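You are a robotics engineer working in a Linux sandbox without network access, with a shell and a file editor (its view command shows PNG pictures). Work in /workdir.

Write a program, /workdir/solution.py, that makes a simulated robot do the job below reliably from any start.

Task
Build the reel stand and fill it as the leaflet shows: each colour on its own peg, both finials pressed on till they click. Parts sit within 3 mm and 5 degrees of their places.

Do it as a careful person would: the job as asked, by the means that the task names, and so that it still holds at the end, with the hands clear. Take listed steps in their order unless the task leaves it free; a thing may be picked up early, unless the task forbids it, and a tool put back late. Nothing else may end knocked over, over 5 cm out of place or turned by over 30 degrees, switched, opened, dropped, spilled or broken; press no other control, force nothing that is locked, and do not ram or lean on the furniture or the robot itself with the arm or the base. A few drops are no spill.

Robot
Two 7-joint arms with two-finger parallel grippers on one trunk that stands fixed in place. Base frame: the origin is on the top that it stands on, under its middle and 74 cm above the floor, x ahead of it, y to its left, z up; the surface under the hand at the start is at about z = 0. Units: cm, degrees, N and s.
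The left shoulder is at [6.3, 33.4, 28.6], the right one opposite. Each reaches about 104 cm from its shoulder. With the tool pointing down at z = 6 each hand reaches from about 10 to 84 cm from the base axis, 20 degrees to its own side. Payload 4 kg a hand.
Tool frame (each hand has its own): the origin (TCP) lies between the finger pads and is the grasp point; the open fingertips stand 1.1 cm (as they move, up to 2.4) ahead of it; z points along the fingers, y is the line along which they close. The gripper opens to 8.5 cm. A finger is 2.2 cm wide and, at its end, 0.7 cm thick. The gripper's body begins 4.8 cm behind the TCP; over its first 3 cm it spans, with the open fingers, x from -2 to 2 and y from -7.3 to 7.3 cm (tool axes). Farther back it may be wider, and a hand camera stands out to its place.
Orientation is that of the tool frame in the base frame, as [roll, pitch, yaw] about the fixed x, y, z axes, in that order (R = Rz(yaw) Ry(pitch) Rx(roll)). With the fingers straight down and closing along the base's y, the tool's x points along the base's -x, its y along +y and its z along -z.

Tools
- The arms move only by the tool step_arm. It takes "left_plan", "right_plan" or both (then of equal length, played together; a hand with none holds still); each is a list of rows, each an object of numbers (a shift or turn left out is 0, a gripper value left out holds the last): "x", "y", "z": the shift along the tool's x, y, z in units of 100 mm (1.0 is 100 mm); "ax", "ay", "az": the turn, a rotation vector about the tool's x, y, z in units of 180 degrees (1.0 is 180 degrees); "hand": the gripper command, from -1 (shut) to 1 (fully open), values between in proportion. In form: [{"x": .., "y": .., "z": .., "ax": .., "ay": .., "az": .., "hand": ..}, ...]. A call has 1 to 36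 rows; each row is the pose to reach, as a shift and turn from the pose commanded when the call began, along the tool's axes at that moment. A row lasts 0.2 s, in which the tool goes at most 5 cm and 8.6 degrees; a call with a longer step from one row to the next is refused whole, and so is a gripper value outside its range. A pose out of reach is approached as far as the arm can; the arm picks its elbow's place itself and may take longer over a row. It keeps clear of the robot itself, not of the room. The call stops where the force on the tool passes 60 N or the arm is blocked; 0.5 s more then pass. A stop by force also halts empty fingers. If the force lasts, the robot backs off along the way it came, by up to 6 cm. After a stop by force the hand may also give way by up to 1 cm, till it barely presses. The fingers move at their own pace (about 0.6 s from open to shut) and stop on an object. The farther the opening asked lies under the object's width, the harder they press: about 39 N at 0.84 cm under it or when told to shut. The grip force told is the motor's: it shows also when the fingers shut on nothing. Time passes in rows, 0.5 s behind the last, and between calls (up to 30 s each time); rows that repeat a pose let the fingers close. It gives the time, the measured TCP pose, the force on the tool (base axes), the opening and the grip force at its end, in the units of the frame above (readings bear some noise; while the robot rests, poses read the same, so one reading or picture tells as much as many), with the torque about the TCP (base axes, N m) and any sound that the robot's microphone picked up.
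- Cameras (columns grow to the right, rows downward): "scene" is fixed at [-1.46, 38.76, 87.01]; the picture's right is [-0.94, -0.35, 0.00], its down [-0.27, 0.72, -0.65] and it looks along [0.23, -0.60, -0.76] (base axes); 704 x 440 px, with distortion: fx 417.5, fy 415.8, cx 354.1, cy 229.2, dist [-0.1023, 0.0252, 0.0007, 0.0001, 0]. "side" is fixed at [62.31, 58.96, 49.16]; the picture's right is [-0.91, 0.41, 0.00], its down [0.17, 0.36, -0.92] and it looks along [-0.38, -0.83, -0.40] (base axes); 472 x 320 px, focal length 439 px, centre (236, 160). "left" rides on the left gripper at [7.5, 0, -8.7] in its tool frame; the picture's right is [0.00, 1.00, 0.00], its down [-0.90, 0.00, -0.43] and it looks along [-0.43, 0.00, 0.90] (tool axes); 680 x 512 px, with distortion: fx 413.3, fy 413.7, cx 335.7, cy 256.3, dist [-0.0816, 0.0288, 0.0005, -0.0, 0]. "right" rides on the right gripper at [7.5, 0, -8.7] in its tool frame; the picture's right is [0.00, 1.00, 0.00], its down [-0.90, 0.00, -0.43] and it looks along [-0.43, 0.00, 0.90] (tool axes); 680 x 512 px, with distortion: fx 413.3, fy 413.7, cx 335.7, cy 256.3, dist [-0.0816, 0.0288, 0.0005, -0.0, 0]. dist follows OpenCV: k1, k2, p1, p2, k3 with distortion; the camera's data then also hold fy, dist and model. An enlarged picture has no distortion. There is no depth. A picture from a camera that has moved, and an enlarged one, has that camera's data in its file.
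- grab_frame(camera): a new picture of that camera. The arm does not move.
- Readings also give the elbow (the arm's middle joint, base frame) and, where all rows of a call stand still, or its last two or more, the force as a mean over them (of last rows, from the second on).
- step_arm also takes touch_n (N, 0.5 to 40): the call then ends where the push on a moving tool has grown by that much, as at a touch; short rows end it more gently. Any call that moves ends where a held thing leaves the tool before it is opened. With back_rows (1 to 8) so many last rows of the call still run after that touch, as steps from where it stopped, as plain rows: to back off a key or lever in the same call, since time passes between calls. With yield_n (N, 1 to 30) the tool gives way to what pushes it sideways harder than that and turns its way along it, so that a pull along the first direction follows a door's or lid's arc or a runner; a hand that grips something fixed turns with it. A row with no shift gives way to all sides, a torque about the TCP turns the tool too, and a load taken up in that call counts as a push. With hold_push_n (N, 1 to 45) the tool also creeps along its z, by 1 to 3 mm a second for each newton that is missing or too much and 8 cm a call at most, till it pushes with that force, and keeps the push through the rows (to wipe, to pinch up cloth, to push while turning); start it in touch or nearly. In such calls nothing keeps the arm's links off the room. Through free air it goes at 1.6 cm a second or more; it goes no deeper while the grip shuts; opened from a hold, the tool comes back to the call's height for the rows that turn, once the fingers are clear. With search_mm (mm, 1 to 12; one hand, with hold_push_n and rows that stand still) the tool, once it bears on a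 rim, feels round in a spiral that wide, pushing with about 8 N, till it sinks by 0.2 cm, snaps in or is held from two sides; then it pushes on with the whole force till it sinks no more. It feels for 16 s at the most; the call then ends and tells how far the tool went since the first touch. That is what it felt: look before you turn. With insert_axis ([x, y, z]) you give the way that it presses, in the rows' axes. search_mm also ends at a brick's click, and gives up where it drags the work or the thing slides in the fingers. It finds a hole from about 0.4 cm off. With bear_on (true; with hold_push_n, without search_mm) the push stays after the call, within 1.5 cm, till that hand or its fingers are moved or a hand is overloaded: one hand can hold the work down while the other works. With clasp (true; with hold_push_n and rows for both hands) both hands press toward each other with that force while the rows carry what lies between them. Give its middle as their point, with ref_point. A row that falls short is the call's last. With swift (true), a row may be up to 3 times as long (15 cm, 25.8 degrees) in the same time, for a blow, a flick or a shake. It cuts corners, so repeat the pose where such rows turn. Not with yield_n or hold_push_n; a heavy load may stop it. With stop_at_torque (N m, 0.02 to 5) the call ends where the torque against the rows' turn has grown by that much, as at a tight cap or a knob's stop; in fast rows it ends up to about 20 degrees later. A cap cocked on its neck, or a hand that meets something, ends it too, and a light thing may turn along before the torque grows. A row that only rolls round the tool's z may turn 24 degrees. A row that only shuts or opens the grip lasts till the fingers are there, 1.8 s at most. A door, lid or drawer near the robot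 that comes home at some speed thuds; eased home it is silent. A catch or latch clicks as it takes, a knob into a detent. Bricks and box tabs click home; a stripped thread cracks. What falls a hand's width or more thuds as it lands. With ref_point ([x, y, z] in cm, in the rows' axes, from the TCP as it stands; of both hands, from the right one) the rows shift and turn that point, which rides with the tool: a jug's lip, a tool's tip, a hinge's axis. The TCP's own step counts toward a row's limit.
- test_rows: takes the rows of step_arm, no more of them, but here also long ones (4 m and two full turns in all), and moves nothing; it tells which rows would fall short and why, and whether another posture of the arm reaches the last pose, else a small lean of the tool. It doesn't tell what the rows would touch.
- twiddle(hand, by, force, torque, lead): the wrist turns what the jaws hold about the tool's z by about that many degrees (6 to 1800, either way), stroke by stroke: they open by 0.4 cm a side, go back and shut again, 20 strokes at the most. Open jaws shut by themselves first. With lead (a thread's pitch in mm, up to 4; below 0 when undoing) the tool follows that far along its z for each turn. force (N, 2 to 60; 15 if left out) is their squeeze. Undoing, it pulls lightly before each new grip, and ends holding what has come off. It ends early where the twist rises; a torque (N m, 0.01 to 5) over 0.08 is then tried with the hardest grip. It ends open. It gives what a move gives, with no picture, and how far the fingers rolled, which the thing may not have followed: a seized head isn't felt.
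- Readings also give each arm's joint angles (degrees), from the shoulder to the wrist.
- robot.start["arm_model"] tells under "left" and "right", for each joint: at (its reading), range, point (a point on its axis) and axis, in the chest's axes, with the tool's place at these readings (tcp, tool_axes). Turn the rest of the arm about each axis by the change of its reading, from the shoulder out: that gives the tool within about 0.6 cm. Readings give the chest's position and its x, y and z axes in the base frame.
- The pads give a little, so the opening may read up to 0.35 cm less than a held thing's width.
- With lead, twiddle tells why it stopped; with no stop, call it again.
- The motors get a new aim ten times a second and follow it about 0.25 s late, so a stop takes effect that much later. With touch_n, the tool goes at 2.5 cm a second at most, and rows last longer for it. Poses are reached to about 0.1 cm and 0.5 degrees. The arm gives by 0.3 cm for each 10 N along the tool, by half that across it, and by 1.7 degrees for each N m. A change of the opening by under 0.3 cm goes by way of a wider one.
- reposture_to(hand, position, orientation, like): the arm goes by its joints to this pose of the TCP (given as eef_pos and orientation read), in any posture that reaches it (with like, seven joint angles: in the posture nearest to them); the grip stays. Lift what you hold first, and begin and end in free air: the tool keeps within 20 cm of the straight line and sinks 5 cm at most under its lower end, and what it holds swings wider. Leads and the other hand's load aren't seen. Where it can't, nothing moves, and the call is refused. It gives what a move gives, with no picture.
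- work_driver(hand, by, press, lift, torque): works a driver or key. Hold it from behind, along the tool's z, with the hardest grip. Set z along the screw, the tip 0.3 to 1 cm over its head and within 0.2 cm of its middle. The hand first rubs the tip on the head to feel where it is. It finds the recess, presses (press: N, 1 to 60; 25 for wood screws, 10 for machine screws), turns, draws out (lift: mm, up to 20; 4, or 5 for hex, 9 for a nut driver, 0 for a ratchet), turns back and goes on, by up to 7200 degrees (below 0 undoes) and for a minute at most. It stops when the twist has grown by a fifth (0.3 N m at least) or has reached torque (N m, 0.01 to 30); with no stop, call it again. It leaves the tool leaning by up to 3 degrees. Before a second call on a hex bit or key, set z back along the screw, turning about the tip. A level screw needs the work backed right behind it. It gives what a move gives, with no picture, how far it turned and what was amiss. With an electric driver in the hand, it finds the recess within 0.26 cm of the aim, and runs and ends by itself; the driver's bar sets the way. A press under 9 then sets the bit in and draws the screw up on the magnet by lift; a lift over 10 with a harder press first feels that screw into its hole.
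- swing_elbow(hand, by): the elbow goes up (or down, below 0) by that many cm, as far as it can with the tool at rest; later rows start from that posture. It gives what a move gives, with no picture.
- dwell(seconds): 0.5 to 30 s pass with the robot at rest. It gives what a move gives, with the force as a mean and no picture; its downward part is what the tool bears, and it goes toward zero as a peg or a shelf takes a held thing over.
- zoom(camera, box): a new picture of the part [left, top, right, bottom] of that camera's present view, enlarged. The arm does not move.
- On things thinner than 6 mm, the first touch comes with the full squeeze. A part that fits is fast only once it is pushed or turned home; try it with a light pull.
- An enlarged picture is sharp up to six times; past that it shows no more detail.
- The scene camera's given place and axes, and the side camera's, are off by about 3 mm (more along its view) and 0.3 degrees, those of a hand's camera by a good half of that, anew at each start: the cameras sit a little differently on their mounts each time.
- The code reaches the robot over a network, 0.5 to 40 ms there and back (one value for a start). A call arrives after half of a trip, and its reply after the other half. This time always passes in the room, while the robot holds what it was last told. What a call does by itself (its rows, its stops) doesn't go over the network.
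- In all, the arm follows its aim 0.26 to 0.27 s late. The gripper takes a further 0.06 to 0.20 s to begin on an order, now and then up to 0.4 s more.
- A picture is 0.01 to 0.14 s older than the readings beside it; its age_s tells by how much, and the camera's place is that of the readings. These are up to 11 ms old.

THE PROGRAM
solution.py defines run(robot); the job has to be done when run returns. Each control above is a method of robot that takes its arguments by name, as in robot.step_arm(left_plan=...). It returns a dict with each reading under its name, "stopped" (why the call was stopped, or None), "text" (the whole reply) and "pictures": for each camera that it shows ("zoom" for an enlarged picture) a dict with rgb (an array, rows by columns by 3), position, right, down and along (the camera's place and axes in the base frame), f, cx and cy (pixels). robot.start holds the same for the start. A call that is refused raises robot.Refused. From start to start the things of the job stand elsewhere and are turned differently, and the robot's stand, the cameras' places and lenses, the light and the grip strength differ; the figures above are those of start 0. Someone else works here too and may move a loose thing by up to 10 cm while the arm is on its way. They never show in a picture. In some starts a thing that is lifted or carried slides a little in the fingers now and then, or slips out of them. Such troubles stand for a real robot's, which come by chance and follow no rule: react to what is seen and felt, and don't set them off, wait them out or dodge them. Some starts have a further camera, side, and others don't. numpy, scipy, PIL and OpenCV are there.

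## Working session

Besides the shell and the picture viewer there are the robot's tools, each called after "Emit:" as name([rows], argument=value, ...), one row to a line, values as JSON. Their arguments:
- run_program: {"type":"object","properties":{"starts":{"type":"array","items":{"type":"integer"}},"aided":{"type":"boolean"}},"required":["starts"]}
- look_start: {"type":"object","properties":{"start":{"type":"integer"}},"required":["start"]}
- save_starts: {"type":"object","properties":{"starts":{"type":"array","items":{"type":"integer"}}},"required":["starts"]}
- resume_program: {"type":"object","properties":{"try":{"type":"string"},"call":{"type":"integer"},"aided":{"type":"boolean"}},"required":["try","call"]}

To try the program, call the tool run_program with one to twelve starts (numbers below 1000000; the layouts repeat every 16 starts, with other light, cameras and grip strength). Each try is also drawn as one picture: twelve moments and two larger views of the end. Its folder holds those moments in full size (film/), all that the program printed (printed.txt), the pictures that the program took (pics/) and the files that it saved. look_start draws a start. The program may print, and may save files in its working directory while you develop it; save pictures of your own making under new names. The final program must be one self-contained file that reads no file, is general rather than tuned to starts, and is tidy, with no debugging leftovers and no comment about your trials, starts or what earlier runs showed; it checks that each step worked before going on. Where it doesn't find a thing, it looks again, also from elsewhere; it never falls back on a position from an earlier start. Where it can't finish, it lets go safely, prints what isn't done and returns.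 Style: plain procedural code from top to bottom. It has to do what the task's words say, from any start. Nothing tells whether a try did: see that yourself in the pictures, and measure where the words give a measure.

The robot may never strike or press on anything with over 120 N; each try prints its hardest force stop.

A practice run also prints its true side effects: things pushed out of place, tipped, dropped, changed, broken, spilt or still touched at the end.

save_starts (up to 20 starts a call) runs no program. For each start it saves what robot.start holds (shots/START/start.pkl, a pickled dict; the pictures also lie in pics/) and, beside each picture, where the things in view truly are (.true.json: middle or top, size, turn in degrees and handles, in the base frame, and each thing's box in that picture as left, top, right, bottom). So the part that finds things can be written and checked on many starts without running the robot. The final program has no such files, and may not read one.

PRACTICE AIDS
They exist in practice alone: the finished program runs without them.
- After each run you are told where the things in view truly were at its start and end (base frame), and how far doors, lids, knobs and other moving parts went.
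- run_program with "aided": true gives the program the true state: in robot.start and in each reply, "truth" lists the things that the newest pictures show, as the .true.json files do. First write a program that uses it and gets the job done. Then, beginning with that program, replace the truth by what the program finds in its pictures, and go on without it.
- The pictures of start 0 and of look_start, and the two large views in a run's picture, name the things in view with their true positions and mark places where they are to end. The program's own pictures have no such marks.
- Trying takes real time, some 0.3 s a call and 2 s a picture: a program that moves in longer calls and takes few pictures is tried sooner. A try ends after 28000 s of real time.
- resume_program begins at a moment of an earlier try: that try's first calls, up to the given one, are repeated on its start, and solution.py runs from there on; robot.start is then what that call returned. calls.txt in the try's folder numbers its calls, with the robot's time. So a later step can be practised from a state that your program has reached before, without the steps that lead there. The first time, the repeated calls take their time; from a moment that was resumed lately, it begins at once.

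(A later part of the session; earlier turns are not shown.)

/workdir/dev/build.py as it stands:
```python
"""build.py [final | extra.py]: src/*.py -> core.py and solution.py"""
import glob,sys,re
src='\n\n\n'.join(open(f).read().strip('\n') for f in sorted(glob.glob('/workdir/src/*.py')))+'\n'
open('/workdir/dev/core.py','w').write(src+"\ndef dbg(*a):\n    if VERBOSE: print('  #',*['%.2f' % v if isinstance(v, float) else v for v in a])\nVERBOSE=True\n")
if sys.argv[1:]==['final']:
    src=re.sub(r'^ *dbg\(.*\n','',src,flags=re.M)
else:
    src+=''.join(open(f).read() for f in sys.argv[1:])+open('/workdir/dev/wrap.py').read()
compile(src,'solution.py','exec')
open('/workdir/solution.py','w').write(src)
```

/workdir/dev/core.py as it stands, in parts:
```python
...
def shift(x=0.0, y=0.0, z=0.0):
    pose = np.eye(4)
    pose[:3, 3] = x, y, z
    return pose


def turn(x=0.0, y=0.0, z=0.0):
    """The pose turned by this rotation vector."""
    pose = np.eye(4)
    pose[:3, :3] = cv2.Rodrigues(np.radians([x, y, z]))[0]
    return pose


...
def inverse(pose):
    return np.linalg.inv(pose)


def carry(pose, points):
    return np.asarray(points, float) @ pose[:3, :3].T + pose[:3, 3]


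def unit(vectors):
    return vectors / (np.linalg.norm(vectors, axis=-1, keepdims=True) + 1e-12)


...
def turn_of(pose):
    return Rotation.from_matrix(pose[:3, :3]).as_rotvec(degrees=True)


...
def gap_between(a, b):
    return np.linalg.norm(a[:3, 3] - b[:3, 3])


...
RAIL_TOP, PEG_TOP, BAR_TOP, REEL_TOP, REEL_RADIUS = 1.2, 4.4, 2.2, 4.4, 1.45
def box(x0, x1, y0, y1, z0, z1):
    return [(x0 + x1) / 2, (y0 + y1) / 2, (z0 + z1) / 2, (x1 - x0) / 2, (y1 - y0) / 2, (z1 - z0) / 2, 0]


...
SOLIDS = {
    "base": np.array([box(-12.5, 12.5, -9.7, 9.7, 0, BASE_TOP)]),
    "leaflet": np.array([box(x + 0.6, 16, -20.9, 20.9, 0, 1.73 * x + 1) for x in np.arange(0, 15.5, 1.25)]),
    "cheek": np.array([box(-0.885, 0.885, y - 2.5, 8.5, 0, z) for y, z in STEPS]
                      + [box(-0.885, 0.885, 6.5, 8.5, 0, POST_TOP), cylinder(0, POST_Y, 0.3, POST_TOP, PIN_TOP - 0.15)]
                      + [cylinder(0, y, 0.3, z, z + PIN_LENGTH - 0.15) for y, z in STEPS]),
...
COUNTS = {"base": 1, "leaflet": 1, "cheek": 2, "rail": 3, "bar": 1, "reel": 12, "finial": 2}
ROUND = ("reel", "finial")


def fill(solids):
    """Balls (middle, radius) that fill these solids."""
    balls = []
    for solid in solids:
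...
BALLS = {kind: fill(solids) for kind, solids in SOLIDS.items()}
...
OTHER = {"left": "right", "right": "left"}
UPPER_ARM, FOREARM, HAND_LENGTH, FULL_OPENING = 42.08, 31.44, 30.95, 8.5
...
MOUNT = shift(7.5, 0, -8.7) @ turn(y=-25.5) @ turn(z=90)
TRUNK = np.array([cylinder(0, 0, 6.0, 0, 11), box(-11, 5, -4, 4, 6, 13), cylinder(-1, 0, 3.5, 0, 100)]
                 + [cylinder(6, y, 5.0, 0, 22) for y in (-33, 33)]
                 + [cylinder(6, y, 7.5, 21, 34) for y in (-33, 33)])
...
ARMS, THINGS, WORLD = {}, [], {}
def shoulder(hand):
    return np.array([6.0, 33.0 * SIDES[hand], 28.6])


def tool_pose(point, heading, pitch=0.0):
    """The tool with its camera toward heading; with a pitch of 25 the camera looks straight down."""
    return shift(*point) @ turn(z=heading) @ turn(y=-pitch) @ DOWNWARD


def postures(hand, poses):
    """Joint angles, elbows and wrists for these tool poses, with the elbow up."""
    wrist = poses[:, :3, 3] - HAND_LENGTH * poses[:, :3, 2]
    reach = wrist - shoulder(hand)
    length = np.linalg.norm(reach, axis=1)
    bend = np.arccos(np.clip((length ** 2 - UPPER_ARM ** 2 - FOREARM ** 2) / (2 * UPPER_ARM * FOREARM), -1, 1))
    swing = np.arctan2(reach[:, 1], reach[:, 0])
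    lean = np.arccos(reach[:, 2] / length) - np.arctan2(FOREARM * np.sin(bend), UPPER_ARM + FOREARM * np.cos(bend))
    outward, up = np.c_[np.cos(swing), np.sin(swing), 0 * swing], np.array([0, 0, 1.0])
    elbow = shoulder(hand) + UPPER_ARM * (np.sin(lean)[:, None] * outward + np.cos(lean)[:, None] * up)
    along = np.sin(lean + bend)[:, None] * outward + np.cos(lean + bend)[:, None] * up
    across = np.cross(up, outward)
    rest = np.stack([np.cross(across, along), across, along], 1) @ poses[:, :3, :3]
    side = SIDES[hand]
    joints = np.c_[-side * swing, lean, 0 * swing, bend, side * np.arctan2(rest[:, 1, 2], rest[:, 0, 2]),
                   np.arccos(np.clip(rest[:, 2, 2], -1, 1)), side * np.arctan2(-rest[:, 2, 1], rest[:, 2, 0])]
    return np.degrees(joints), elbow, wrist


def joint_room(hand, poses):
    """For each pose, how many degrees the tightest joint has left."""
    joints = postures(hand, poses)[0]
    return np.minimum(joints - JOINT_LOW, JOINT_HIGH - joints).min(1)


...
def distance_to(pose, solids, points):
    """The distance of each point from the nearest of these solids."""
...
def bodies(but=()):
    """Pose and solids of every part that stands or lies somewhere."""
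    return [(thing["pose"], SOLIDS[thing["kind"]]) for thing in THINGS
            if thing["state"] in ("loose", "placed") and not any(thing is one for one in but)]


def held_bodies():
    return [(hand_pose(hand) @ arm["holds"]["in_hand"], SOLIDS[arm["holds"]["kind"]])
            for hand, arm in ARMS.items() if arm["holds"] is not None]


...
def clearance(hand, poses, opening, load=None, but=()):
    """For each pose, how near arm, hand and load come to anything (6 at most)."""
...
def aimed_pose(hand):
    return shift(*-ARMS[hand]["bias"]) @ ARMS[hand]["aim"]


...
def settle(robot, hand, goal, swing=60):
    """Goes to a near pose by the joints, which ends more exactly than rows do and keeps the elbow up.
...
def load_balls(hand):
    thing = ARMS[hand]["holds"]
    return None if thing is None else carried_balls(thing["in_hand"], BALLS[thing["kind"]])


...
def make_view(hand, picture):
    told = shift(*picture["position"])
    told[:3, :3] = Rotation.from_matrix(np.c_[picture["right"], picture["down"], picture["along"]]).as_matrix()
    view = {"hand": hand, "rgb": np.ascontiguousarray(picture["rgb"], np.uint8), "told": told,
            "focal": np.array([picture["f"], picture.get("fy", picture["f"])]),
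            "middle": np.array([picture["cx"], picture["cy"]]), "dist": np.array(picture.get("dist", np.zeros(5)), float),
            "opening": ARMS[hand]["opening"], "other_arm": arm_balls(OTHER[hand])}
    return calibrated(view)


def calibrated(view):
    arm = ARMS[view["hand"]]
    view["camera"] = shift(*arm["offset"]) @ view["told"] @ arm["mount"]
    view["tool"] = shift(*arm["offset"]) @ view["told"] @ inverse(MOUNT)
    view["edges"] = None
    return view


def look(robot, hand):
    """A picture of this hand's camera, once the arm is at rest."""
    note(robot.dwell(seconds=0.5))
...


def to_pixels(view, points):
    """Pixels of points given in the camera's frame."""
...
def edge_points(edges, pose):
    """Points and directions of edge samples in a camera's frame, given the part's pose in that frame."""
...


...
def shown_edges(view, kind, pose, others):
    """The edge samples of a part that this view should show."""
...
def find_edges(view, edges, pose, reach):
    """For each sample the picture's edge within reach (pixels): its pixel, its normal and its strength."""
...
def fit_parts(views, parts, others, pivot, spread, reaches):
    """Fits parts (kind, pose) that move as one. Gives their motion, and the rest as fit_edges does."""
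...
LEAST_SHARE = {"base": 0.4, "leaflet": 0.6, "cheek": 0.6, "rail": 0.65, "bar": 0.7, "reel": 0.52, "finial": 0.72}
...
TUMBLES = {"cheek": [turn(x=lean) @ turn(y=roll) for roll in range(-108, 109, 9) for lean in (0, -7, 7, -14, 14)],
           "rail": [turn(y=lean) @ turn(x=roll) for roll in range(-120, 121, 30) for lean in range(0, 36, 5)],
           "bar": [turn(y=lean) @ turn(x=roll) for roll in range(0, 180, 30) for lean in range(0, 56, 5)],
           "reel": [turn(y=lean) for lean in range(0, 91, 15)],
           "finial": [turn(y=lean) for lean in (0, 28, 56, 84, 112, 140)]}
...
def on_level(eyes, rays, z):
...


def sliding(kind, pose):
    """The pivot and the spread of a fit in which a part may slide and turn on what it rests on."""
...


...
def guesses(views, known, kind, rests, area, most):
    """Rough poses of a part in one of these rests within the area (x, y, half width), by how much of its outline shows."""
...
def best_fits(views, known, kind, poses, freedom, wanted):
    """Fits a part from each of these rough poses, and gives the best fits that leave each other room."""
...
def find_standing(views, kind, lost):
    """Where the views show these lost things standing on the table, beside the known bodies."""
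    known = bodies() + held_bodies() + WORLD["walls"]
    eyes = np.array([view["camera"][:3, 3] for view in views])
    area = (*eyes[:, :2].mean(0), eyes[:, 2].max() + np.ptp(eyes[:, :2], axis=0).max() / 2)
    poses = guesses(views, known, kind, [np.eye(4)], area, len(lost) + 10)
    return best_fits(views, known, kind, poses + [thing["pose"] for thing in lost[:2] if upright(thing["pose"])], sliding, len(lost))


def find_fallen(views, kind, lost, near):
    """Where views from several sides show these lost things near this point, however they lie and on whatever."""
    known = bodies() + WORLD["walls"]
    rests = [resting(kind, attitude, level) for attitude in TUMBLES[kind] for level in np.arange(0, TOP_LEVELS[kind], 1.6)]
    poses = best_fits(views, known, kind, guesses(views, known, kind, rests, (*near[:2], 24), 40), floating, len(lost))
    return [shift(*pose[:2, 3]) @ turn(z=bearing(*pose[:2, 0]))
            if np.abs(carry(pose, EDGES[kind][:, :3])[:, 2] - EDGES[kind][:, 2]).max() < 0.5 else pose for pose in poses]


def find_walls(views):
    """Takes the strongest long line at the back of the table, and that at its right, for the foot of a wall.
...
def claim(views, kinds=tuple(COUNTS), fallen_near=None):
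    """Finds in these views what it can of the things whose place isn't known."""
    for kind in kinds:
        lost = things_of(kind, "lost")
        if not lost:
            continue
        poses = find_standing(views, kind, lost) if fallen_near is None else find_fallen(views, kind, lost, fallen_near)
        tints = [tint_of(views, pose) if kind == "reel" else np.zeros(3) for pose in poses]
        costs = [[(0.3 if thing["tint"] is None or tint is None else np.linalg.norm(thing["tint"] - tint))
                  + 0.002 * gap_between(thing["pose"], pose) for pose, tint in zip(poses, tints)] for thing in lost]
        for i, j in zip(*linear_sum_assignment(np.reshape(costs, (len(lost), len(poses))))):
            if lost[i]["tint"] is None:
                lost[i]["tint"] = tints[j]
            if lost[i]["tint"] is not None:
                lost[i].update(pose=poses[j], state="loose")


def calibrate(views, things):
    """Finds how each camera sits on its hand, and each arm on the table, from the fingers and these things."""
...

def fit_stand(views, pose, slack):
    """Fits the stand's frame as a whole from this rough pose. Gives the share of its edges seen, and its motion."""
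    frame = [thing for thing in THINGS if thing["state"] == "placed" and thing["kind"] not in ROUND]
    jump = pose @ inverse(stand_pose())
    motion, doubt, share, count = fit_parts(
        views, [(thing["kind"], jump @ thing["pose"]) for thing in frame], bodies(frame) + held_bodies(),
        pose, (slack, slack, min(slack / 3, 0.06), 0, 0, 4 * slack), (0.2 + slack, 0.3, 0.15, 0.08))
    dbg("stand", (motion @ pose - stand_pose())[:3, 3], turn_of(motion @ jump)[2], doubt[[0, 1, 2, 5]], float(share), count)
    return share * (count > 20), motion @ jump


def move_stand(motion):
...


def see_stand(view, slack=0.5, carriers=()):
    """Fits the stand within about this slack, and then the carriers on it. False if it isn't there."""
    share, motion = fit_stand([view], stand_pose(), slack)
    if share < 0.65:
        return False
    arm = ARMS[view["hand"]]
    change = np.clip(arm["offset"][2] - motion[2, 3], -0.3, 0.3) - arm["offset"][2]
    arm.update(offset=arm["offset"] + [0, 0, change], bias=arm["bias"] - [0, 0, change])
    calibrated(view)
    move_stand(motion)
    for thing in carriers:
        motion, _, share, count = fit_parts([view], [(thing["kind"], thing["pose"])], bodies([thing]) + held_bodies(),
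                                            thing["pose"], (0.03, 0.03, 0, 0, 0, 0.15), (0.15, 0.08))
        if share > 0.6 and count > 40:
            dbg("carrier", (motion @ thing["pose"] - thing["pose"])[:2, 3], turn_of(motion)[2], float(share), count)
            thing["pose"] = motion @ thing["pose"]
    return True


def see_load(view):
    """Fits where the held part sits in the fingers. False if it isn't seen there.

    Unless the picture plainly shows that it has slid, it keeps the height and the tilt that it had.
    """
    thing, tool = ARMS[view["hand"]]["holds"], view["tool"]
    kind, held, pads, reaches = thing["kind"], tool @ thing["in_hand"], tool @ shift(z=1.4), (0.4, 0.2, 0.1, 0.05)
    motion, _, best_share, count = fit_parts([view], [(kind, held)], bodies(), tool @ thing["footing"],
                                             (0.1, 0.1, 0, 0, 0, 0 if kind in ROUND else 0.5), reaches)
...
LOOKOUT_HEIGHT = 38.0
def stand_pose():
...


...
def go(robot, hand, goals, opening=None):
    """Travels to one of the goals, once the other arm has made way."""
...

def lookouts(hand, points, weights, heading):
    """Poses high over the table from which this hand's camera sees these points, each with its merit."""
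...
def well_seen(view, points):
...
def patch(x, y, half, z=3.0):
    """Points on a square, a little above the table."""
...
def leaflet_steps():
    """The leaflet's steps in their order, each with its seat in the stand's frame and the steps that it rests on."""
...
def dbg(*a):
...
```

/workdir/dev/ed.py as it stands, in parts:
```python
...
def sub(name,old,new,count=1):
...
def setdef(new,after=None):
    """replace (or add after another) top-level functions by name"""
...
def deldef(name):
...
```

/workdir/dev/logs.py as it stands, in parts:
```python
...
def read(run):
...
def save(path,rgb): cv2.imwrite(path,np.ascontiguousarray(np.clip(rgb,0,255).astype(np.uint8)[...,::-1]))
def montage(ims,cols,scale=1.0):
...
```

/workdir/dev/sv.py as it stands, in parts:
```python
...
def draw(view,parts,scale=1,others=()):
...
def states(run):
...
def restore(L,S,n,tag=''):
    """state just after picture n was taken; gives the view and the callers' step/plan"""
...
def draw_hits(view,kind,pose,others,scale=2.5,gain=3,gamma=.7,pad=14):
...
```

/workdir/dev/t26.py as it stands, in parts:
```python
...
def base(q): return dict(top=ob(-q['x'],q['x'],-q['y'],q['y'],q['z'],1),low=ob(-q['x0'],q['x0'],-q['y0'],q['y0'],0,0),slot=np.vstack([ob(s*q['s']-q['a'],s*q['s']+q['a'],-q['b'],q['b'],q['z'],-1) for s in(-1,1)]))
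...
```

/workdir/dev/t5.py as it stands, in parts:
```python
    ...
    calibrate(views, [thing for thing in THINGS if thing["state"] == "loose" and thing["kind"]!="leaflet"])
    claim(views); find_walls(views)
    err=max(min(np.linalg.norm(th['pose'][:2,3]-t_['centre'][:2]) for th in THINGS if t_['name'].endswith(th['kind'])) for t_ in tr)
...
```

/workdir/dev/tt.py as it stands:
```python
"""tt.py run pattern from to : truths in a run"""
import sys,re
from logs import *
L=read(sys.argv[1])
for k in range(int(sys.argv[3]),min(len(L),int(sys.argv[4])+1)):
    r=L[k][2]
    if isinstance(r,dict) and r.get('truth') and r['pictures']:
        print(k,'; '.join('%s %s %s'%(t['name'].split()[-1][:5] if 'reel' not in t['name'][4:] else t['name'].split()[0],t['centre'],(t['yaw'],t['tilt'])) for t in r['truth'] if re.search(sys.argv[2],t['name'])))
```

```bash
cd /workdir/dev && python3 - <<'EOF'
from ed import *
sub('40','len(lost) + 10','len(lost) + 6 + 2 * len(views)')
EOF
sed -i 's/    claim(views); find_walls(views)/    claim(views); claim(views); find_walls(views)/' t5.py; python3 build.py && python3 t5.py 1 14
cat > t30.py <<'EOF'
"""find_fallen on recorded views: t30.py run kind x y calls..."""
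from sv import *
import sys, resource
run,kind=sys.argv[1:3]; near=np.array(list(map(float,sys.argv[3:5])))
L,S=read(run),states(run); views=[]
for n in map(int,sys.argv[5:]):
    while (n,'') not in S: n+=1
    v,loc=restore(L,S,n); views.append(v); print(n,v['camera'][:3,3])
print([(t['kind'],t['pose'][:2,3]) for t in THINGS if t['state']=='lost'])
t=time.time()
P=find_fallen(views,kind,[None],near); print(time.time()-t,resource.getrusage(0).ru_maxrss//1000)
save('/workdir/view/p.png',montage([draw(v,[(kind,p) for p in P]) for v in views],2,0.8))
EOF
python3 t30.py 013_start0 reel 25 -40 562 571 580; python3 st.py 013_start4; grep -n "look_over/look" ../runs/013_start4/trace.txt | grep grab | cut -d: -f2 | cut -d' ' -f1 | tr '\n' ' '
```

```text
1 e0.11 [] [] 0.45 0.79 0.83 0.86 0.94 0.67 0.86 L [ 53. -34.] -6 5 W 64/94 84/82 74/67 84/81 tint 0.22 0.18 32s 378
14 e0.33 [] [] 0.73 0.81 0.77 0.84 0.93 0.60 0.76 L [54.  6.] -1 0 W 62/89 52/69 74/70 54/71 tint 0.30 0.16 28s 378
562 [ 32.98 -33.56  48.23]
571 [ 34.99 -17.66  48.13]
580 [  5.92 -73.07  48.16]
[('reel', array([ 29.28, -35.98]))]
  # found reel [ 19.21 -48.99   1.27] [-1. -0. -0.] 0.56
12.732155561447144 304
== 013_start4
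 o o o o o o o o o
50 left ch r5: (0.08 0.10) S0.22/0.85/290
79 right ch r22: o
93 right ch r22: (-0.10 0.61) (0.25 0.75) (-0.06 0.48) (-0.31 -0.01) S0.37/0.95/146
186 bottom ra r0: SLIP@196 o o o o
227 bottom ra r0: (0.06 0.20) S0.27/0.84/276 o o o o
288 middle ra l3: (-0.00 0.06) S0.20/0.82/253 o o o o
10 14 18 22 28 38 42 46 50 93 200 210 220 227 260 270 280 288 334 347 359 366 
```

View /workdir/view/p.png

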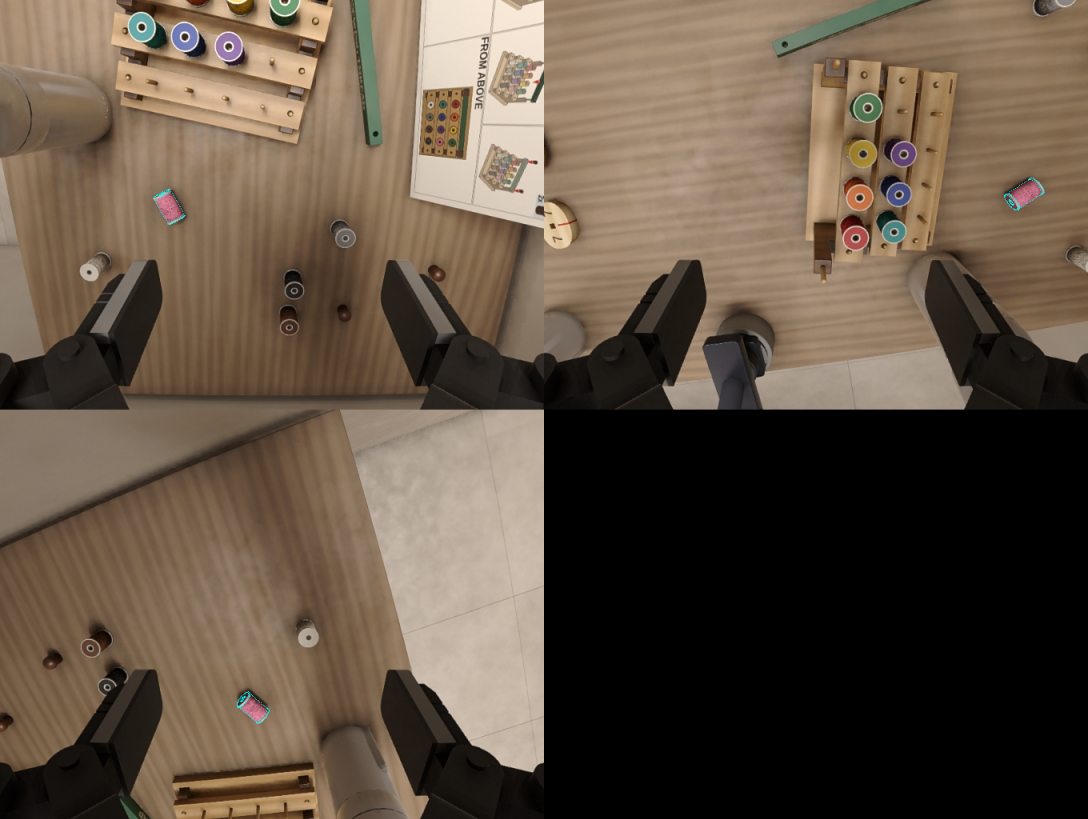

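```bash
cd /workdir/dev && cat >> t30.py <<'EOF'
for p in P:
    print([('%.2f'%f[2],f[3],(f[0]@p-p)[:3,3]) for v in views for f in [fit_parts([v],[(kind,p)],bodies(),*sliding(kind,p),(0.5,.25,.1))]])
    save('/workdir/view/q.png',row([draw_hits(v,kind,p,bodies(),5 if kind in ROUND else 1.5) for v in views if len(shown_edges(v,kind,p,bodies()))>5]))
EOF
python3 t30.py 013_start0 reel 25 -40 562 571 580 590; cp ../view/q.png ../view/r.png; python3 t30.py 013_start4 rail 33 -25 200 210 220 227; python3 tt.py 013_start4 rail 196 230
```

```text
562 [ 32.98 -33.56  48.23]
571 [ 34.99 -17.66  48.13]
580 [  5.92 -73.07  48.16]
590 [ 27.33 -21.66  48.09]
[('reel', array([ 29.28, -35.98]))]
  # found reel [ 19.2  -49.     1.28] [-1.   -0.02 -0.  ] 0.59
19.99799680709839 314
[('0.57', 136, array([ 0.14, -0.  ,  0.  ])), ('0.68', 163, array([-0.01,  0.  ,  0.  ])), ('0.66', 163, array([ 0.03, -0.01,  0.  ])), ('0.69', 164, array([-0.08, -0.04,  0.  ]))]
200 [ 35.16 -23.59  48.02]
210 [38.46 -0.86 48.16]
220 [ 10.87 -65.68  48.02]
227 [42.57  9.36 46.11]
[('rail', array([ 32.75, -29.44]))]
  # found rail [ 34.63 -22.81   0.91] [-0.01  0.5   0.87] 0.74
51.29250741004944 326
[('0.84', 343, array([-0.04,  0.01,  0.  ])), ('0.65', 365, array([-0.  ,  0.04,  0.  ])), ('0.90', 193, array([0.12, 0.02, 0.  ])), ('0.85', 340, array([ 0.01, -0.02,  0.  ]))]
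200 rail [35.7, -22.4, 2.8] (-72.0, 30); rail [54.1, -9.1, 2.2] (-177.0, 0); rail [18.8, 2.1, 2.2] (-169.0, 0)
210 rail [35.7, -22.4, 2.8] (-72.0, 30); rail [54.1, -9.1, 2.2] (-177.0, 0); rail [18.8, 2.1, 2.2] (-169.0, 0)
220 rail [35.7, -22.4, 2.8] (-72.0, 30); rail [54.1, -9.1, 2.2] (-177.0, 0); rail [18.8, 2.1, 2.2] (-169.0, 0)
227 rail [35.7, -22.4, 2.8] (-72.0, 30); rail [54.1, -9.1, 2.2] (-177.0, 0); rail [18.8, 2.1, 2.2] (-169.0, 0)
```

View /workdir/view/r.png

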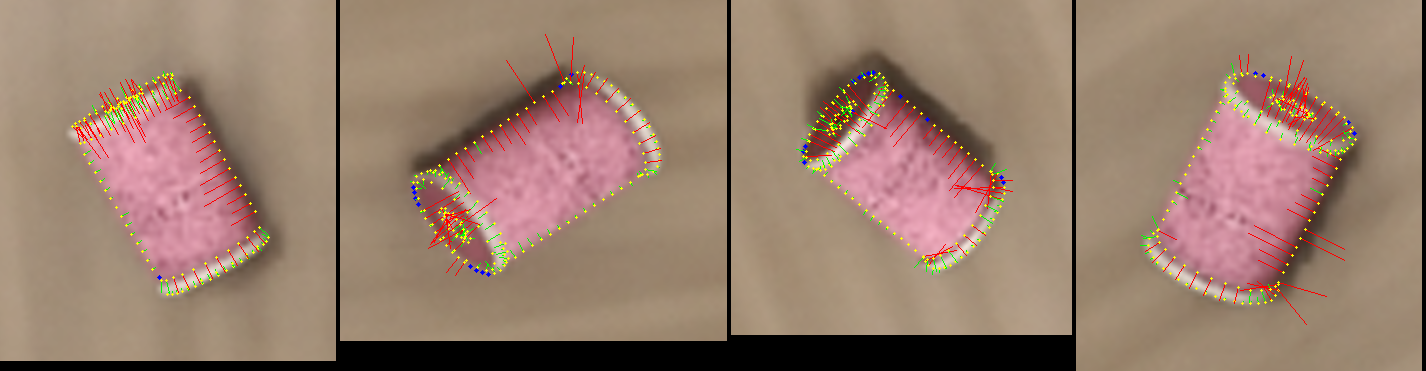

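View /workdir/view/p.png

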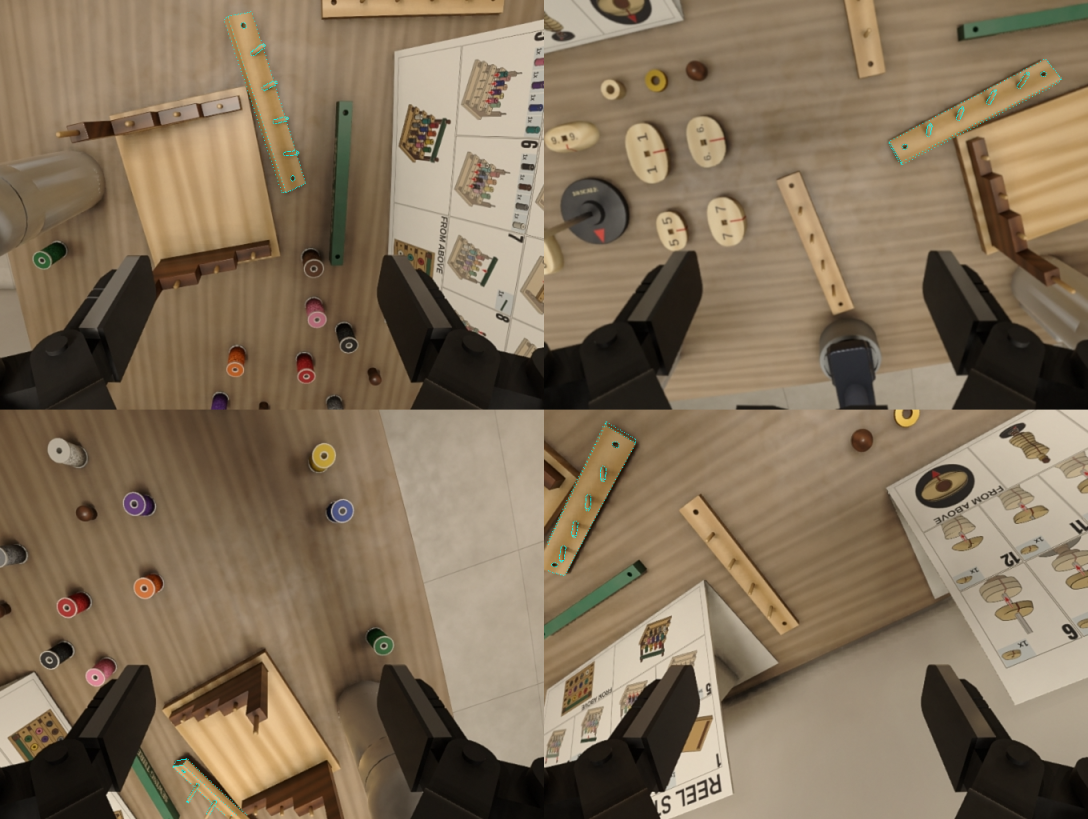

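```bash
cd /workdir/dev && cat > t31.py <<'EOF'
"""shares of see_loose / see_stand / seated on recorded runs"""
from sv import *
import sys,re
core.VERBOSE=False
for run in sys.argv[1:]:
    L,S=read(run),states(run); tr={int(l.split()[0]):l for l in open('/workdir/runs/%s/trace.txt'%run) if l[0].isdigit()}
    lo={}; st=[]; se=[]
    for (n,tag) in S:
        if tag or n<52: continue
        v,loc=restore(L,S,n)
        for t in THINGS:
            if t['state']=='placed' and t['kind']!='base':
                t['pose'][2,3]=min([s['seat'][2,3] for s in leaflet_steps() if s['kind']==t['kind']],key=lambda z:abs(z-t['pose'][2,3]))
        if 'take/look' in tr[n]:
            near=min((t for t in THINGS if t['state']=='loose'),key=lambda t:distance_to(t['pose'],SOLIDS[t['kind']],v['tool'][None,:3,3]*[1,1,0])[0])
            for t in THINGS:
                if t['state']=='loose' and gap_between(t["pose"], v["camera"]) < 1.7 * v["camera"][2, 3]:
                    pv,sp=sliding(t['kind'],t['pose']); m,d,s,c=fit_parts([v],[(t['kind'],t['pose'])],bodies([t]),pv,.3*sp,(.5,.25,.1))
                    if c>35: lo.setdefault((t['kind'],t is near),[]).append(s)
        elif 'sight_in' in tr[n] or 'do_step/look' in tr[n]:
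            s,m=fit_stand([v],stand_pose(),.5); st.append((round(float(s),2),n))
            if 'do_step/look' in tr[n]:
                move_stand(m); t=loc['step']['thing']; k=t['kind']
                m,d,s,c=fit_parts([v],[(k,t['pose'])],bodies([t]),t['pose'],(0.04, 0.04, 0.5, 2 * (k == "cheek"), 2 * (k in ("rail", "bar")), 0),(.5,.25,.1)); se.append('%s%.2f/%.2f'%(k[:2],s,(m@t['pose']-t['pose'])[2,3]))
    print(run); print(' loose',*['%s%s %s'%(k[0],'*'*k[1],np.sort(v)[:4]) for k,v in sorted(lo.items())]); print(' stand',sorted(st)[:8],np.median([s for s,_ in st])); print(' seated',*se,flush=True)
EOF
export OMP_NUM_THREADS=1 OPENBLAS_NUM_THREADS=1; (python3 t31.py 013_start0 013_start4 013_start10 > /tmp/a 2>&1 &  python3 t31.py 013_start13 013_start7 013_start2 >/tmp/b 2>&1; wait; cat /tmp/a /tmp/b)
```

```text
013_start0
 loose bar [0.89 0.97 0.99 1.  ] cheek [0.9] cheek* [0.91 0.92] finial [0.9  0.95 0.95 0.96] rail [0.96 0.98 1.  ] rail* [0.95 0.96 0.97] reel [0.67 0.74 0.75 0.77] reel* [0.86 0.94 0.94 0.95]
 stand [(0.79, 180), (0.8, 469), (0.81, 473), (0.81, 482), (0.82, 176), (0.82, 546), (0.83, 293), (0.83, 325)] 0.87
 seated ch0.90/0.20 ch0.91/0.06 ra0.91/0.02 ra0.94/-0.02 ra0.94/-0.01 re0.97/-0.06 re0.84/0.14 re0.85/0.03 re0.88/0.19 re0.95/-0.06 re0.99/-0.18 re1.00/-0.24
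013_start4
 loose bar [0.96 0.98 0.98 0.99] cheek [0.89] cheek* [0.87 0.92 0.94] finial [0.94 0.95 0.96] rail [0.92] rail* [0.94 0.96 0.97] reel [0.89 0.89 0.9  0.9 ]
 stand [(0.86, 322), (0.89, 313), (0.92, 309), (0.94, 243), (0.95, 256), (0.96, 186), (0.97, 79), (0.97, 116)] 0.985
 seated ch0.93/-0.05 ch0.93/0.03 ra0.94/0.06 ra0.86/-0.05
013_start10
 loose bar [1. 1.] cheek [0.93] cheek* [0.83 0.88] finial [0.91 0.93 0.94 1.  ] rail [0.99] rail* [0.94 0.97] reel [0.62 0.81 0.94 0.95]
 stand [(0.87, 140), (0.89, 109), (0.89, 159), (0.89, 168), (0.91, 81), (0.93, 127), (0.93, 131), (0.93, 155)] 0.93
 seated ch0.93/0.24 ch0.87/0.04 ra0.91/0.12 ra0.95/-0.00
013_start13
 loose bar [0.98 0.98 0.99] bar* [0.86] cheek [0.84] cheek* [0.86 0.91] finial [0.86 0.93 0.94 0.95] finial* [0.9  0.93] rail [0.93 0.93 1.  ] rail* [0.28 0.96 0.96 0.97] reel [0.55 0.57 0.58 0.71] reel* [0.71 0.89 0.91 0.92]
 stand [(0.76, 367), (0.79, 630), (0.81, 401), (0.81, 647), (0.83, 341), (0.83, 660), (0.83, 664), (0.84, 459)] 0.91
 seated ch0.92/0.07 ch0.94/0.10 ra0.94/-0.00 ra0.90/0.01 ra0.94/-0.07 re0.94/0.02 re0.91/0.05 re0.97/-0.08 re0.97/0.03 re0.98/-0.11 re0.91/-0.03 re0.98/-0.00 re0.96/-0.11 re0.68/-0.18 re0.96/-0.00 re0.99/-0.05 re0.96/-0.03 ba0.94/-0.28 fi0.84/-0.38 fi0.90/-0.08
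013_start7
 loose bar [0.92 0.99 0.99 0.99] cheek [0.73 0.73 0.78] cheek* [0.81 0.84 0.85 0.89] finial [0.85 0.85 0.92 0.92] rail [0.9  0.92 0.96 0.98] rail* [0.   0.92 0.92 0.92] reel [0.68 0.7  0.76 0.76] reel* [0.86 0.89 0.89 0.92]
 stand [(0.59, 314), (0.65, 300), (0.65, 346), (0.66, 769), (0.67, 631), (0.67, 654), (0.67, 677), (0.67, 700)] 0.86
 seated ch0.89/0.01 ch0.89/0.22 ra0.82/0.18 ra0.91/-0.09 ra0.89/-0.07 re0.92/0.01 re0.90/0.00 re0.89/-0.08 re0.92/-0.04 re0.91/-0.01 re0.94/-0.07
013_start2
 loose bar [0.21 0.44 0.46 0.93] cheek [0.8] cheek* [0.77 0.81] finial [0.14 0.26 0.33 0.6 ] rail [0.94 0.97 0.98 0.99] rail* [0.9  0.92 0.94 0.95] reel [0.2  0.61 0.73 0.81] reel* [0.08 0.09 0.21 0.21]
 stand [(0.78, 253), (0.87, 147), (0.89, 240), (0.94, 132), (0.94, 221), (0.94, 244), (0.95, 119), (0.95, 193)] 0.95
 seated ch0.93/0.04 ch0.88/0.05 ra0.94/0.09 ra0.94/0.04 ra0.75/-0.11
```

```bash
cd /workdir/dev && cat > t32.py <<'EOF'
from sv import *
import sys
run=sys.argv[1]; L,S=read(run),states(run); ims=[]
for n in map(int,sys.argv[2:]):
    v,loc=restore(L,S,n)
    for t in THINGS:
        if t['state']=='placed' and t['kind']!='base':
            t['pose'][2,3]=min([s['seat'][2,3] for s in leaflet_steps() if s['kind']==t['kind']],key=lambda z:abs(z-t['pose'][2,3]))
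    s,m=fit_stand([v],stand_pose(),.5); move_stand(m); im=v['rgb'].copy()
    for t in THINGS:
        if t['state']=='placed' and t['kind'] not in ROUND:
            e=shown_edges(v,t['kind'],t['pose'],bodies([t])+held_bodies())
            if not len(e): continue
            P=inverse(v['camera'])@t['pose']; px=to_pixels(v,edge_points(e,P)[0]); a,nn,st=find_edges(v,e,P,2.5)
            for p,q,s in zip(px,a,st): cv2.circle(im,tuple(np.round(p).astype(int).tolist()),1,(0,0,255) if s<.5 else (0,255,0) if np.linalg.norm(p-q)<1.2 else (255,0,0),-1)
    ims.append(im)
save('/workdir/view/p.png',montage(ims,2))
EOF
python3 t32.py 013_start7 314 631
```

```text
  # stand [0.07 0.05 0.05] -0.07 [0.01 0.01 0.01 0.04] 0.59 136
  # stand [ 0.03 -0.01 -0.11] 0.42 [0.   0.   0.01 0.02] 0.67 754
```

View /workdir/view/p.png

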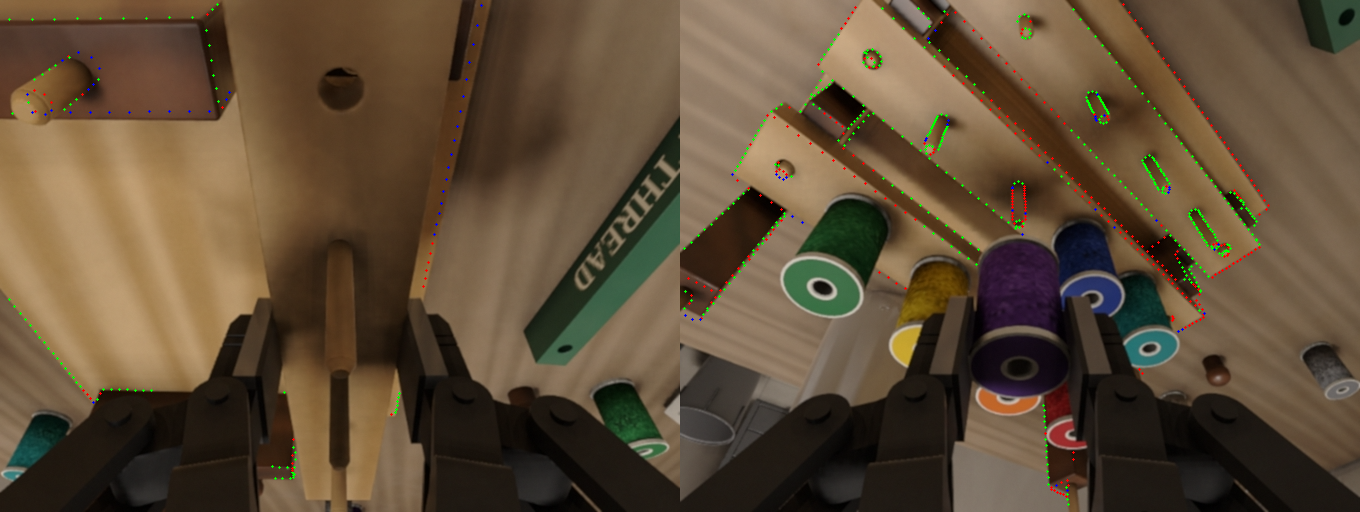

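```bash
cd /workdir/dev && python3 - <<'EOF'
from ed import *
setdef('''def see_things(views, wanted, fallen_near=None):
    """Checks the places of the loose things in these views, and after a fall those of the stand's parts too.

    A thing that isn't at its place is sought; if it isn't found, it counts as lost only if it is wanted.
    """
    doubtful = []
    for thing in THINGS[1:]:
        kind, pose, state = thing["kind"], thing["pose"], thing["state"]
        near = [view for view in views if gap_between(pose, view["camera"]) < 1.7 * view["camera"][2, 3]]
        if state == "loose" or state == "placed" and fallen_near is not None:
            pivot, spread = sliding(kind, pose)
            motion, _, share, count = fit_parts(near, [(kind, pose)], bodies([thing]) + held_bodies(), pivot,
                                                0.3 * spread, (0.5, 0.25, 0.1))
            if count > 35 and share < (0.72 if state == "loose" else 0.4):
                dbg("doubtful", kind, pose[:3, 3], float(share), count)
                thing["state"] = "lost"
                doubtful.append((thing, dict(thing, state=state), share))
            elif count > 35 and state == "loose":
                thing["pose"] = motion @ pose
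    claim(views)
    if fallen_near is not None:
        claim(views, TUMBLES, fallen_near)
    for thing, before, share in doubtful:
        missed = before["state"] == "loose" and share < LEAST_SHARE[thing["kind"]] - 0.1
        if thing["state"] == "lost" and not (missed and any(thing is one for one in wanted)):
            thing.update(before)
        elif before["state"] == "placed" and misfit(thing["kind"], thing["pose"], before["pose"]) < 0.8:
            thing.update(before)
''',after='calibrate')
deldef('see_loose')
setdef('''def see_stand(view, slack=0.5, carriers=()):
    """Fits the stand, first within about this slack, and then the carriers on it. False if it isn't in view."""
    share, motion = fit_stand(view, stand_pose(), slack)
    if share < 0.75:
        loose = bodies([thing for thing in THINGS if thing["state"] == "placed"])
        for pose in guesses([view], loose, "base", [np.eye(4)], (*stand_pose()[:2, 3], 13), 5):
            pose = pose @ turn(z=180 * (pose[:3, 0] @ stand_pose()[:3, 0] < 0))
            rival = fit_stand(view, pose, 0.5)
            if rival[0] > max(share + 0.12, 0.65):
                share, motion = rival
    if share < 0.5:
        return False
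    arm = ARMS[view["hand"]]
    change = np.clip(arm["offset"][2] - motion[2, 3], -0.3, 0.3) - arm["offset"][2]
    arm.update(offset=arm["offset"] + [0, 0, change], bias=arm["bias"] - [0, 0, change])
    calibrated(view)
    for thing in THINGS:
        if thing["state"] == "placed":
            thing["pose"] = shift(z=-motion[2, 3]) @ motion @ thing["pose"]
    for thing in carriers:
        motion, _, share, count = fit_parts([view], [(thing["kind"], thing["pose"])], bodies([thing]) + held_bodies(),
                                            thing["pose"], (0.03, 0.03, 0, 0, 0, 0.15), (0.15, 0.08))
        if share > 0.6 and count > 40:
            dbg("carrier", (motion @ thing["pose"] - thing["pose"])[:2, 3], turn_of(motion)[2], float(share), count)
            thing["pose"] = motion @ thing["pose"]
    return True
''')
deldef('move_stand')
sub('40','def fit_stand(views, pose, slack):','def fit_stand(view, pose, slack):')
sub('40','        views, [(thing["kind"], jump','        [view], [(thing["kind"], jump')
sub('40','lost[i].update(pose=poses[j], state="loose")','lost[i].update(pose=poses[j], state="loose", searches=0)')
sub('40','''    poses = best_fits(views, known, kind, guesses(views, known, kind, rests, (*near[:2], 24), 40), floating, len(lost))
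''','''    poses = guesses(views, known, kind, rests, (*near[:2], 24), 40) + [thing["pose"] for thing in lost]
    poses = best_fits(views, known, kind, poses, floating, len(lost))
''')
sub('15','''ROUND = ("reel", "finial")
''','''ROUND = ("reel", "finial")
# The moves that leave a part looking the same.
SPINS = [turn(z=spin) for spin in range(0, 360, 15)]
TWINS = {"cheek": np.array(SPINS[:1]), "rail": np.array(SPINS[::12]), "bar": np.array(SPINS[::12]), "finial": np.array(SPINS),
         "reel": np.array(SPINS + [shift(z=REEL_TOP) @ turn(x=180) @ spin for spin in SPINS])}
''')
setdef('''def misfit(kind, pose, goal):
    """How far any point of a part at this pose is from where it would be at the goal."""
    points = BALLS[kind][:, :3]
    return min(np.linalg.norm(carry(pose @ twin, points) - carry(goal, points), axis=1).max() for twin in TWINS[kind])
''',after='resting')
sub('20','''def postures(hand, poses):''','''def backed_off(pose, height):
    """The tool's pose drawn back upward, along the faces that it grips."""
    return shift(*height * unit([0, 0, 1] - pose[2, 1] * pose[:3, 1])) @ pose


def postures(hand, poses):''')

setdef('''def lookouts(hand, points, weights, heading, earlier):
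    """Poses high over the table from which this hand's camera sees these points, each with its merit."""
    middle, foot = np.average(points, 0, weights), shoulder(hand)[:2]
    poses, merits = [], []
    for spin in range(-180, 180, 30):
        for pitch in (10, -5, 25):
            pose = tool_pose((0, 0, LOOKOUT_HEIGHT), heading + spin, pitch)
            camera = pose @ MOUNT
            spot = (middle - on_level(camera[:3, 3], camera[:3, :3] @ [0, -0.15, 1], 0))[:2] - foot
            pose[:2, 3] = foot + unit(spot) * np.clip(np.linalg.norm(spot), 28, 58)
            poses.append(pose)
            apart = min([gap_between(pose @ MOUNT, view["camera"]) for view in earlier] + [20])
            merits.append(apart / 40 - abs(spin) / 400 - abs(pitch - 10) / 200)
    poses = np.array(poses)
    free = (joint_room(hand, poses) > 3) & (poses[:, 0, 3] < 55)
    free[free] = clearance(hand, poses[free], ARMS[hand]["opening"], load_balls(hand), [OTHER[hand]]) > 3
    rated = []
    for pose, merit in zip(poses[free], np.array(merits)[free]):
        view = dict(WORLD["first"][hand], camera=pose @ MOUNT, tool=pose, other_arm=np.zeros((0, 4)))
        rated.append((merit + np.average(well_seen(view, points), weights=weights), hand, pose))
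    return rated


def look_over(robot, hands, points, heading, weights=None, earlier=()):
    """A view of these points from above, apart from earlier ones, with the camera toward about this heading.

    None if there is no way.
    """
    rated = sorted((lookout for hand in hands for lookout in lookouts(hand, points, weights, heading, earlier)),
                   key=lambda lookout: -lookout[0])
    for hand in dict.fromkeys(hand for _, hand, _ in rated):
        poses = [pose for _, owner, pose in rated if owner == hand]
        if go(robot, hand, poses[:6], FULL_OPENING if ARMS[hand]["holds"] is None else None):
            return look(robot, hand)
    return None


def search(robot, things, near, views):
    """Looks for these lost things patch by patch, first where the views haven't shown the table near this point."""
    table = patch(near[0], near[1], 72)
    table = table[(table[:, 0] > -6) & (table[:, 0] < 72)]
    for pose, solids in WORLD["walls"] + [(np.eye(4), TRUNK)] + bodies():
        table = table[distance_to(pose, solids, table) > 0.5]
    building = THINGS[0]["state"] == "placed"
    weights = np.exp(-np.linalg.norm(table[:, :2] - near[:2], axis=1) / 14)
    for view in views:
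        weights[well_seen(view, table)] *= 0.05
    for count in range(6):
        if all(thing["state"] != "lost" for thing in things):
            return
        close = np.linalg.norm(table[::7, None] - table, axis=2) < 16
        chosen, fresh = close[(close @ weights).argmax()], []
        for heading in (90, -30, -150):
            view = look_over(robot, ARMS, table[chosen], heading + 40 * count, weights[chosen], fresh)
            fresh += [] if view is None else [view]
        if not building:
            views += fresh
            claim(views, COUNTS if len(things) > 1 else [things[0]["kind"]])
        elif fresh:
            see_stand(min(fresh, key=lambda view: gap_between(view["camera"], stand_pose())))
            see_things(fresh, THINGS[2:], np.average(table[chosen], 0, weights[chosen]))
        weights[chosen] *= 0.4
        for view in fresh:
            weights[well_seen(view, table)] *= 0.5


def survey(robot):
    """Finds the parts, the leaflet and the walls, and calibrates the cameras. False if there is no base."""
    views = list(WORLD["first"].values())
    find_walls(views)
    for hand, arm in ARMS.items():
        for _ in range(int(np.abs(postures(hand, arm["aim"][None])[0][0] - arm["joints"]).max() // 15) + 1):
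            settle(robot, hand, aimed_pose(hand), 15)
    look_for_base(robot, views)
    if THINGS[0]["state"] == "lost":
        return False
    x, y = stand_pose()[:2, 3]
    for hand, ahead, aside, heading in (("left", 5, 12, 0), ("left", 5, 8, 90), ("left", 5, 32, 90), ("left", 0, 12, -90),
                                        ("right", 8, -10, 90), ("right", 8, -36, 90), ("right", 12, -20, 0),
                                        ("right", 5, -12, -100)):
        view = look_over(robot, [hand], patch(x + ahead, y + aside, 12, 8), heading)
        if view is not None:
            views.append(view)
            find_walls(views)
    calibrate(views, THINGS[:1])
    WORLD["walls"] = [(np.eye(4), np.array([box(30, 80, y + 45, y + 120, 0, 1)]))]
    claim(views, ["leaflet"])
    WORLD["walls"] = []
    claim(views, ["cheek", "rail"])
    calibrate(views, THINGS[:1] + [thing for thing in THINGS[2:] if thing["state"] == "loose"])
    claim(views)
    find_walls(views)
    search(robot, THINGS, stand_pose()[:3, 3], views)
    left_end = WORLD["left_end"] = max(carry(pose, solids[:, :3])[:, 1].max() for pose, solids in bodies())
    WORLD["unknown"] = [(np.eye(4), np.array([box(-20, 80, left_end + 18, left_end + 90, 0, 34)])),
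                        (np.eye(4), np.array([box(53, 80, left_end + 5, left_end + 20, 0, 27)]))]
    return True
''')
EOF
grep -n "base" ../runs/013_start*/trace.txt | grep found | head -20; grep -c . ../runs/013_start13/trace.txt; python3 tr.py 013_start13 0 20
```

```text
../runs/013_start0/trace.txt:18:   # found base [ 26.95 -25.87   0.  ] 0.67
../runs/013_start10/trace.txt:10:   # found base [34.73 17.18  0.  ] 0.51
../runs/013_start13/trace.txt:15:   # found base [21.24  6.28  0.  ] 0.67
../runs/013_start2/trace.txt:11:   # found base [30.73  6.6   0.  ] 0.61
../runs/013_start4/trace.txt:13:   # found base [ 24.77 -33.96   0.  ] 0.63
../runs/013_start7/trace.txt:19:   # found base [ 25.83 -34.52   0.  ] 0.55
997
0 # wall 0 64.50 56
0 # wall -90 52.50 23
1 t7 travel r p[35.5 -38.21 42.97] F[-1.0 -0.3 0.0] w8.51 g0 
2 t9 travel/settle r p[35.51 -38.21 42.96] F[-0.1 0.4 -0.5] w8.51 g0 
3 t10 travel/settle r p[35.51 -38.21 42.96] F[-0.3 0.3 0.6] w8.51 g0 
4 t12 travel/settle r p[35.51 -38.21 42.96] F[-0.2 -0.2 -0.2] w8.51 g0 
5 t13 travel/settle r p[35.51 -38.21 42.96] F[0.5 -0.4 -0.8] w8.51 g0 
6 t15 travel/settle r p[35.51 -38.21 42.96] F[-1.4 -0.5 -0.1] w8.51 g0 
7 t16 travel/settle r p[35.51 -38.21 42.96] F[-0.3 -0.6 0.4] w8.51 g0 
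8 t24 travel l p[25.76 -0.77 36.77] F[0.0 -0.3 0.0] w8.53 g0 
9 t26 travel l p[22.35 -2.27 38.02] F[0.3 -0.4 -1.0] w8.53 g0 
10 t27 travel/settle l p[22.36 -2.26 38.04] F[0.1 -0.2 0.1] w8.53 g0 
12 # found base [21.24 6.28 0.] 0.67
13 t32 travel l p[28.68 16.5 37.94] F[-0.5 0.3 0.2] w8.53 g0 
14 t33 travel/settle l p[28.6 16.52 38.03] F[-0.7 0.3 0.0] w8.53 g0 
16 # wall 0 64.50 56
16 # wall -90 52.50 23
17 t38 travel l p[26.61 13.98 37.98] F[-0.2 -0.4 0.1] w8.53 g0 
18 t39 travel/settle l p[26.6 13.98 37.98] F[-0.1 0.0 1.1] w8.53 g0 
20 # wall 0 64.50 56
20 # wall -90 52.50 23
```

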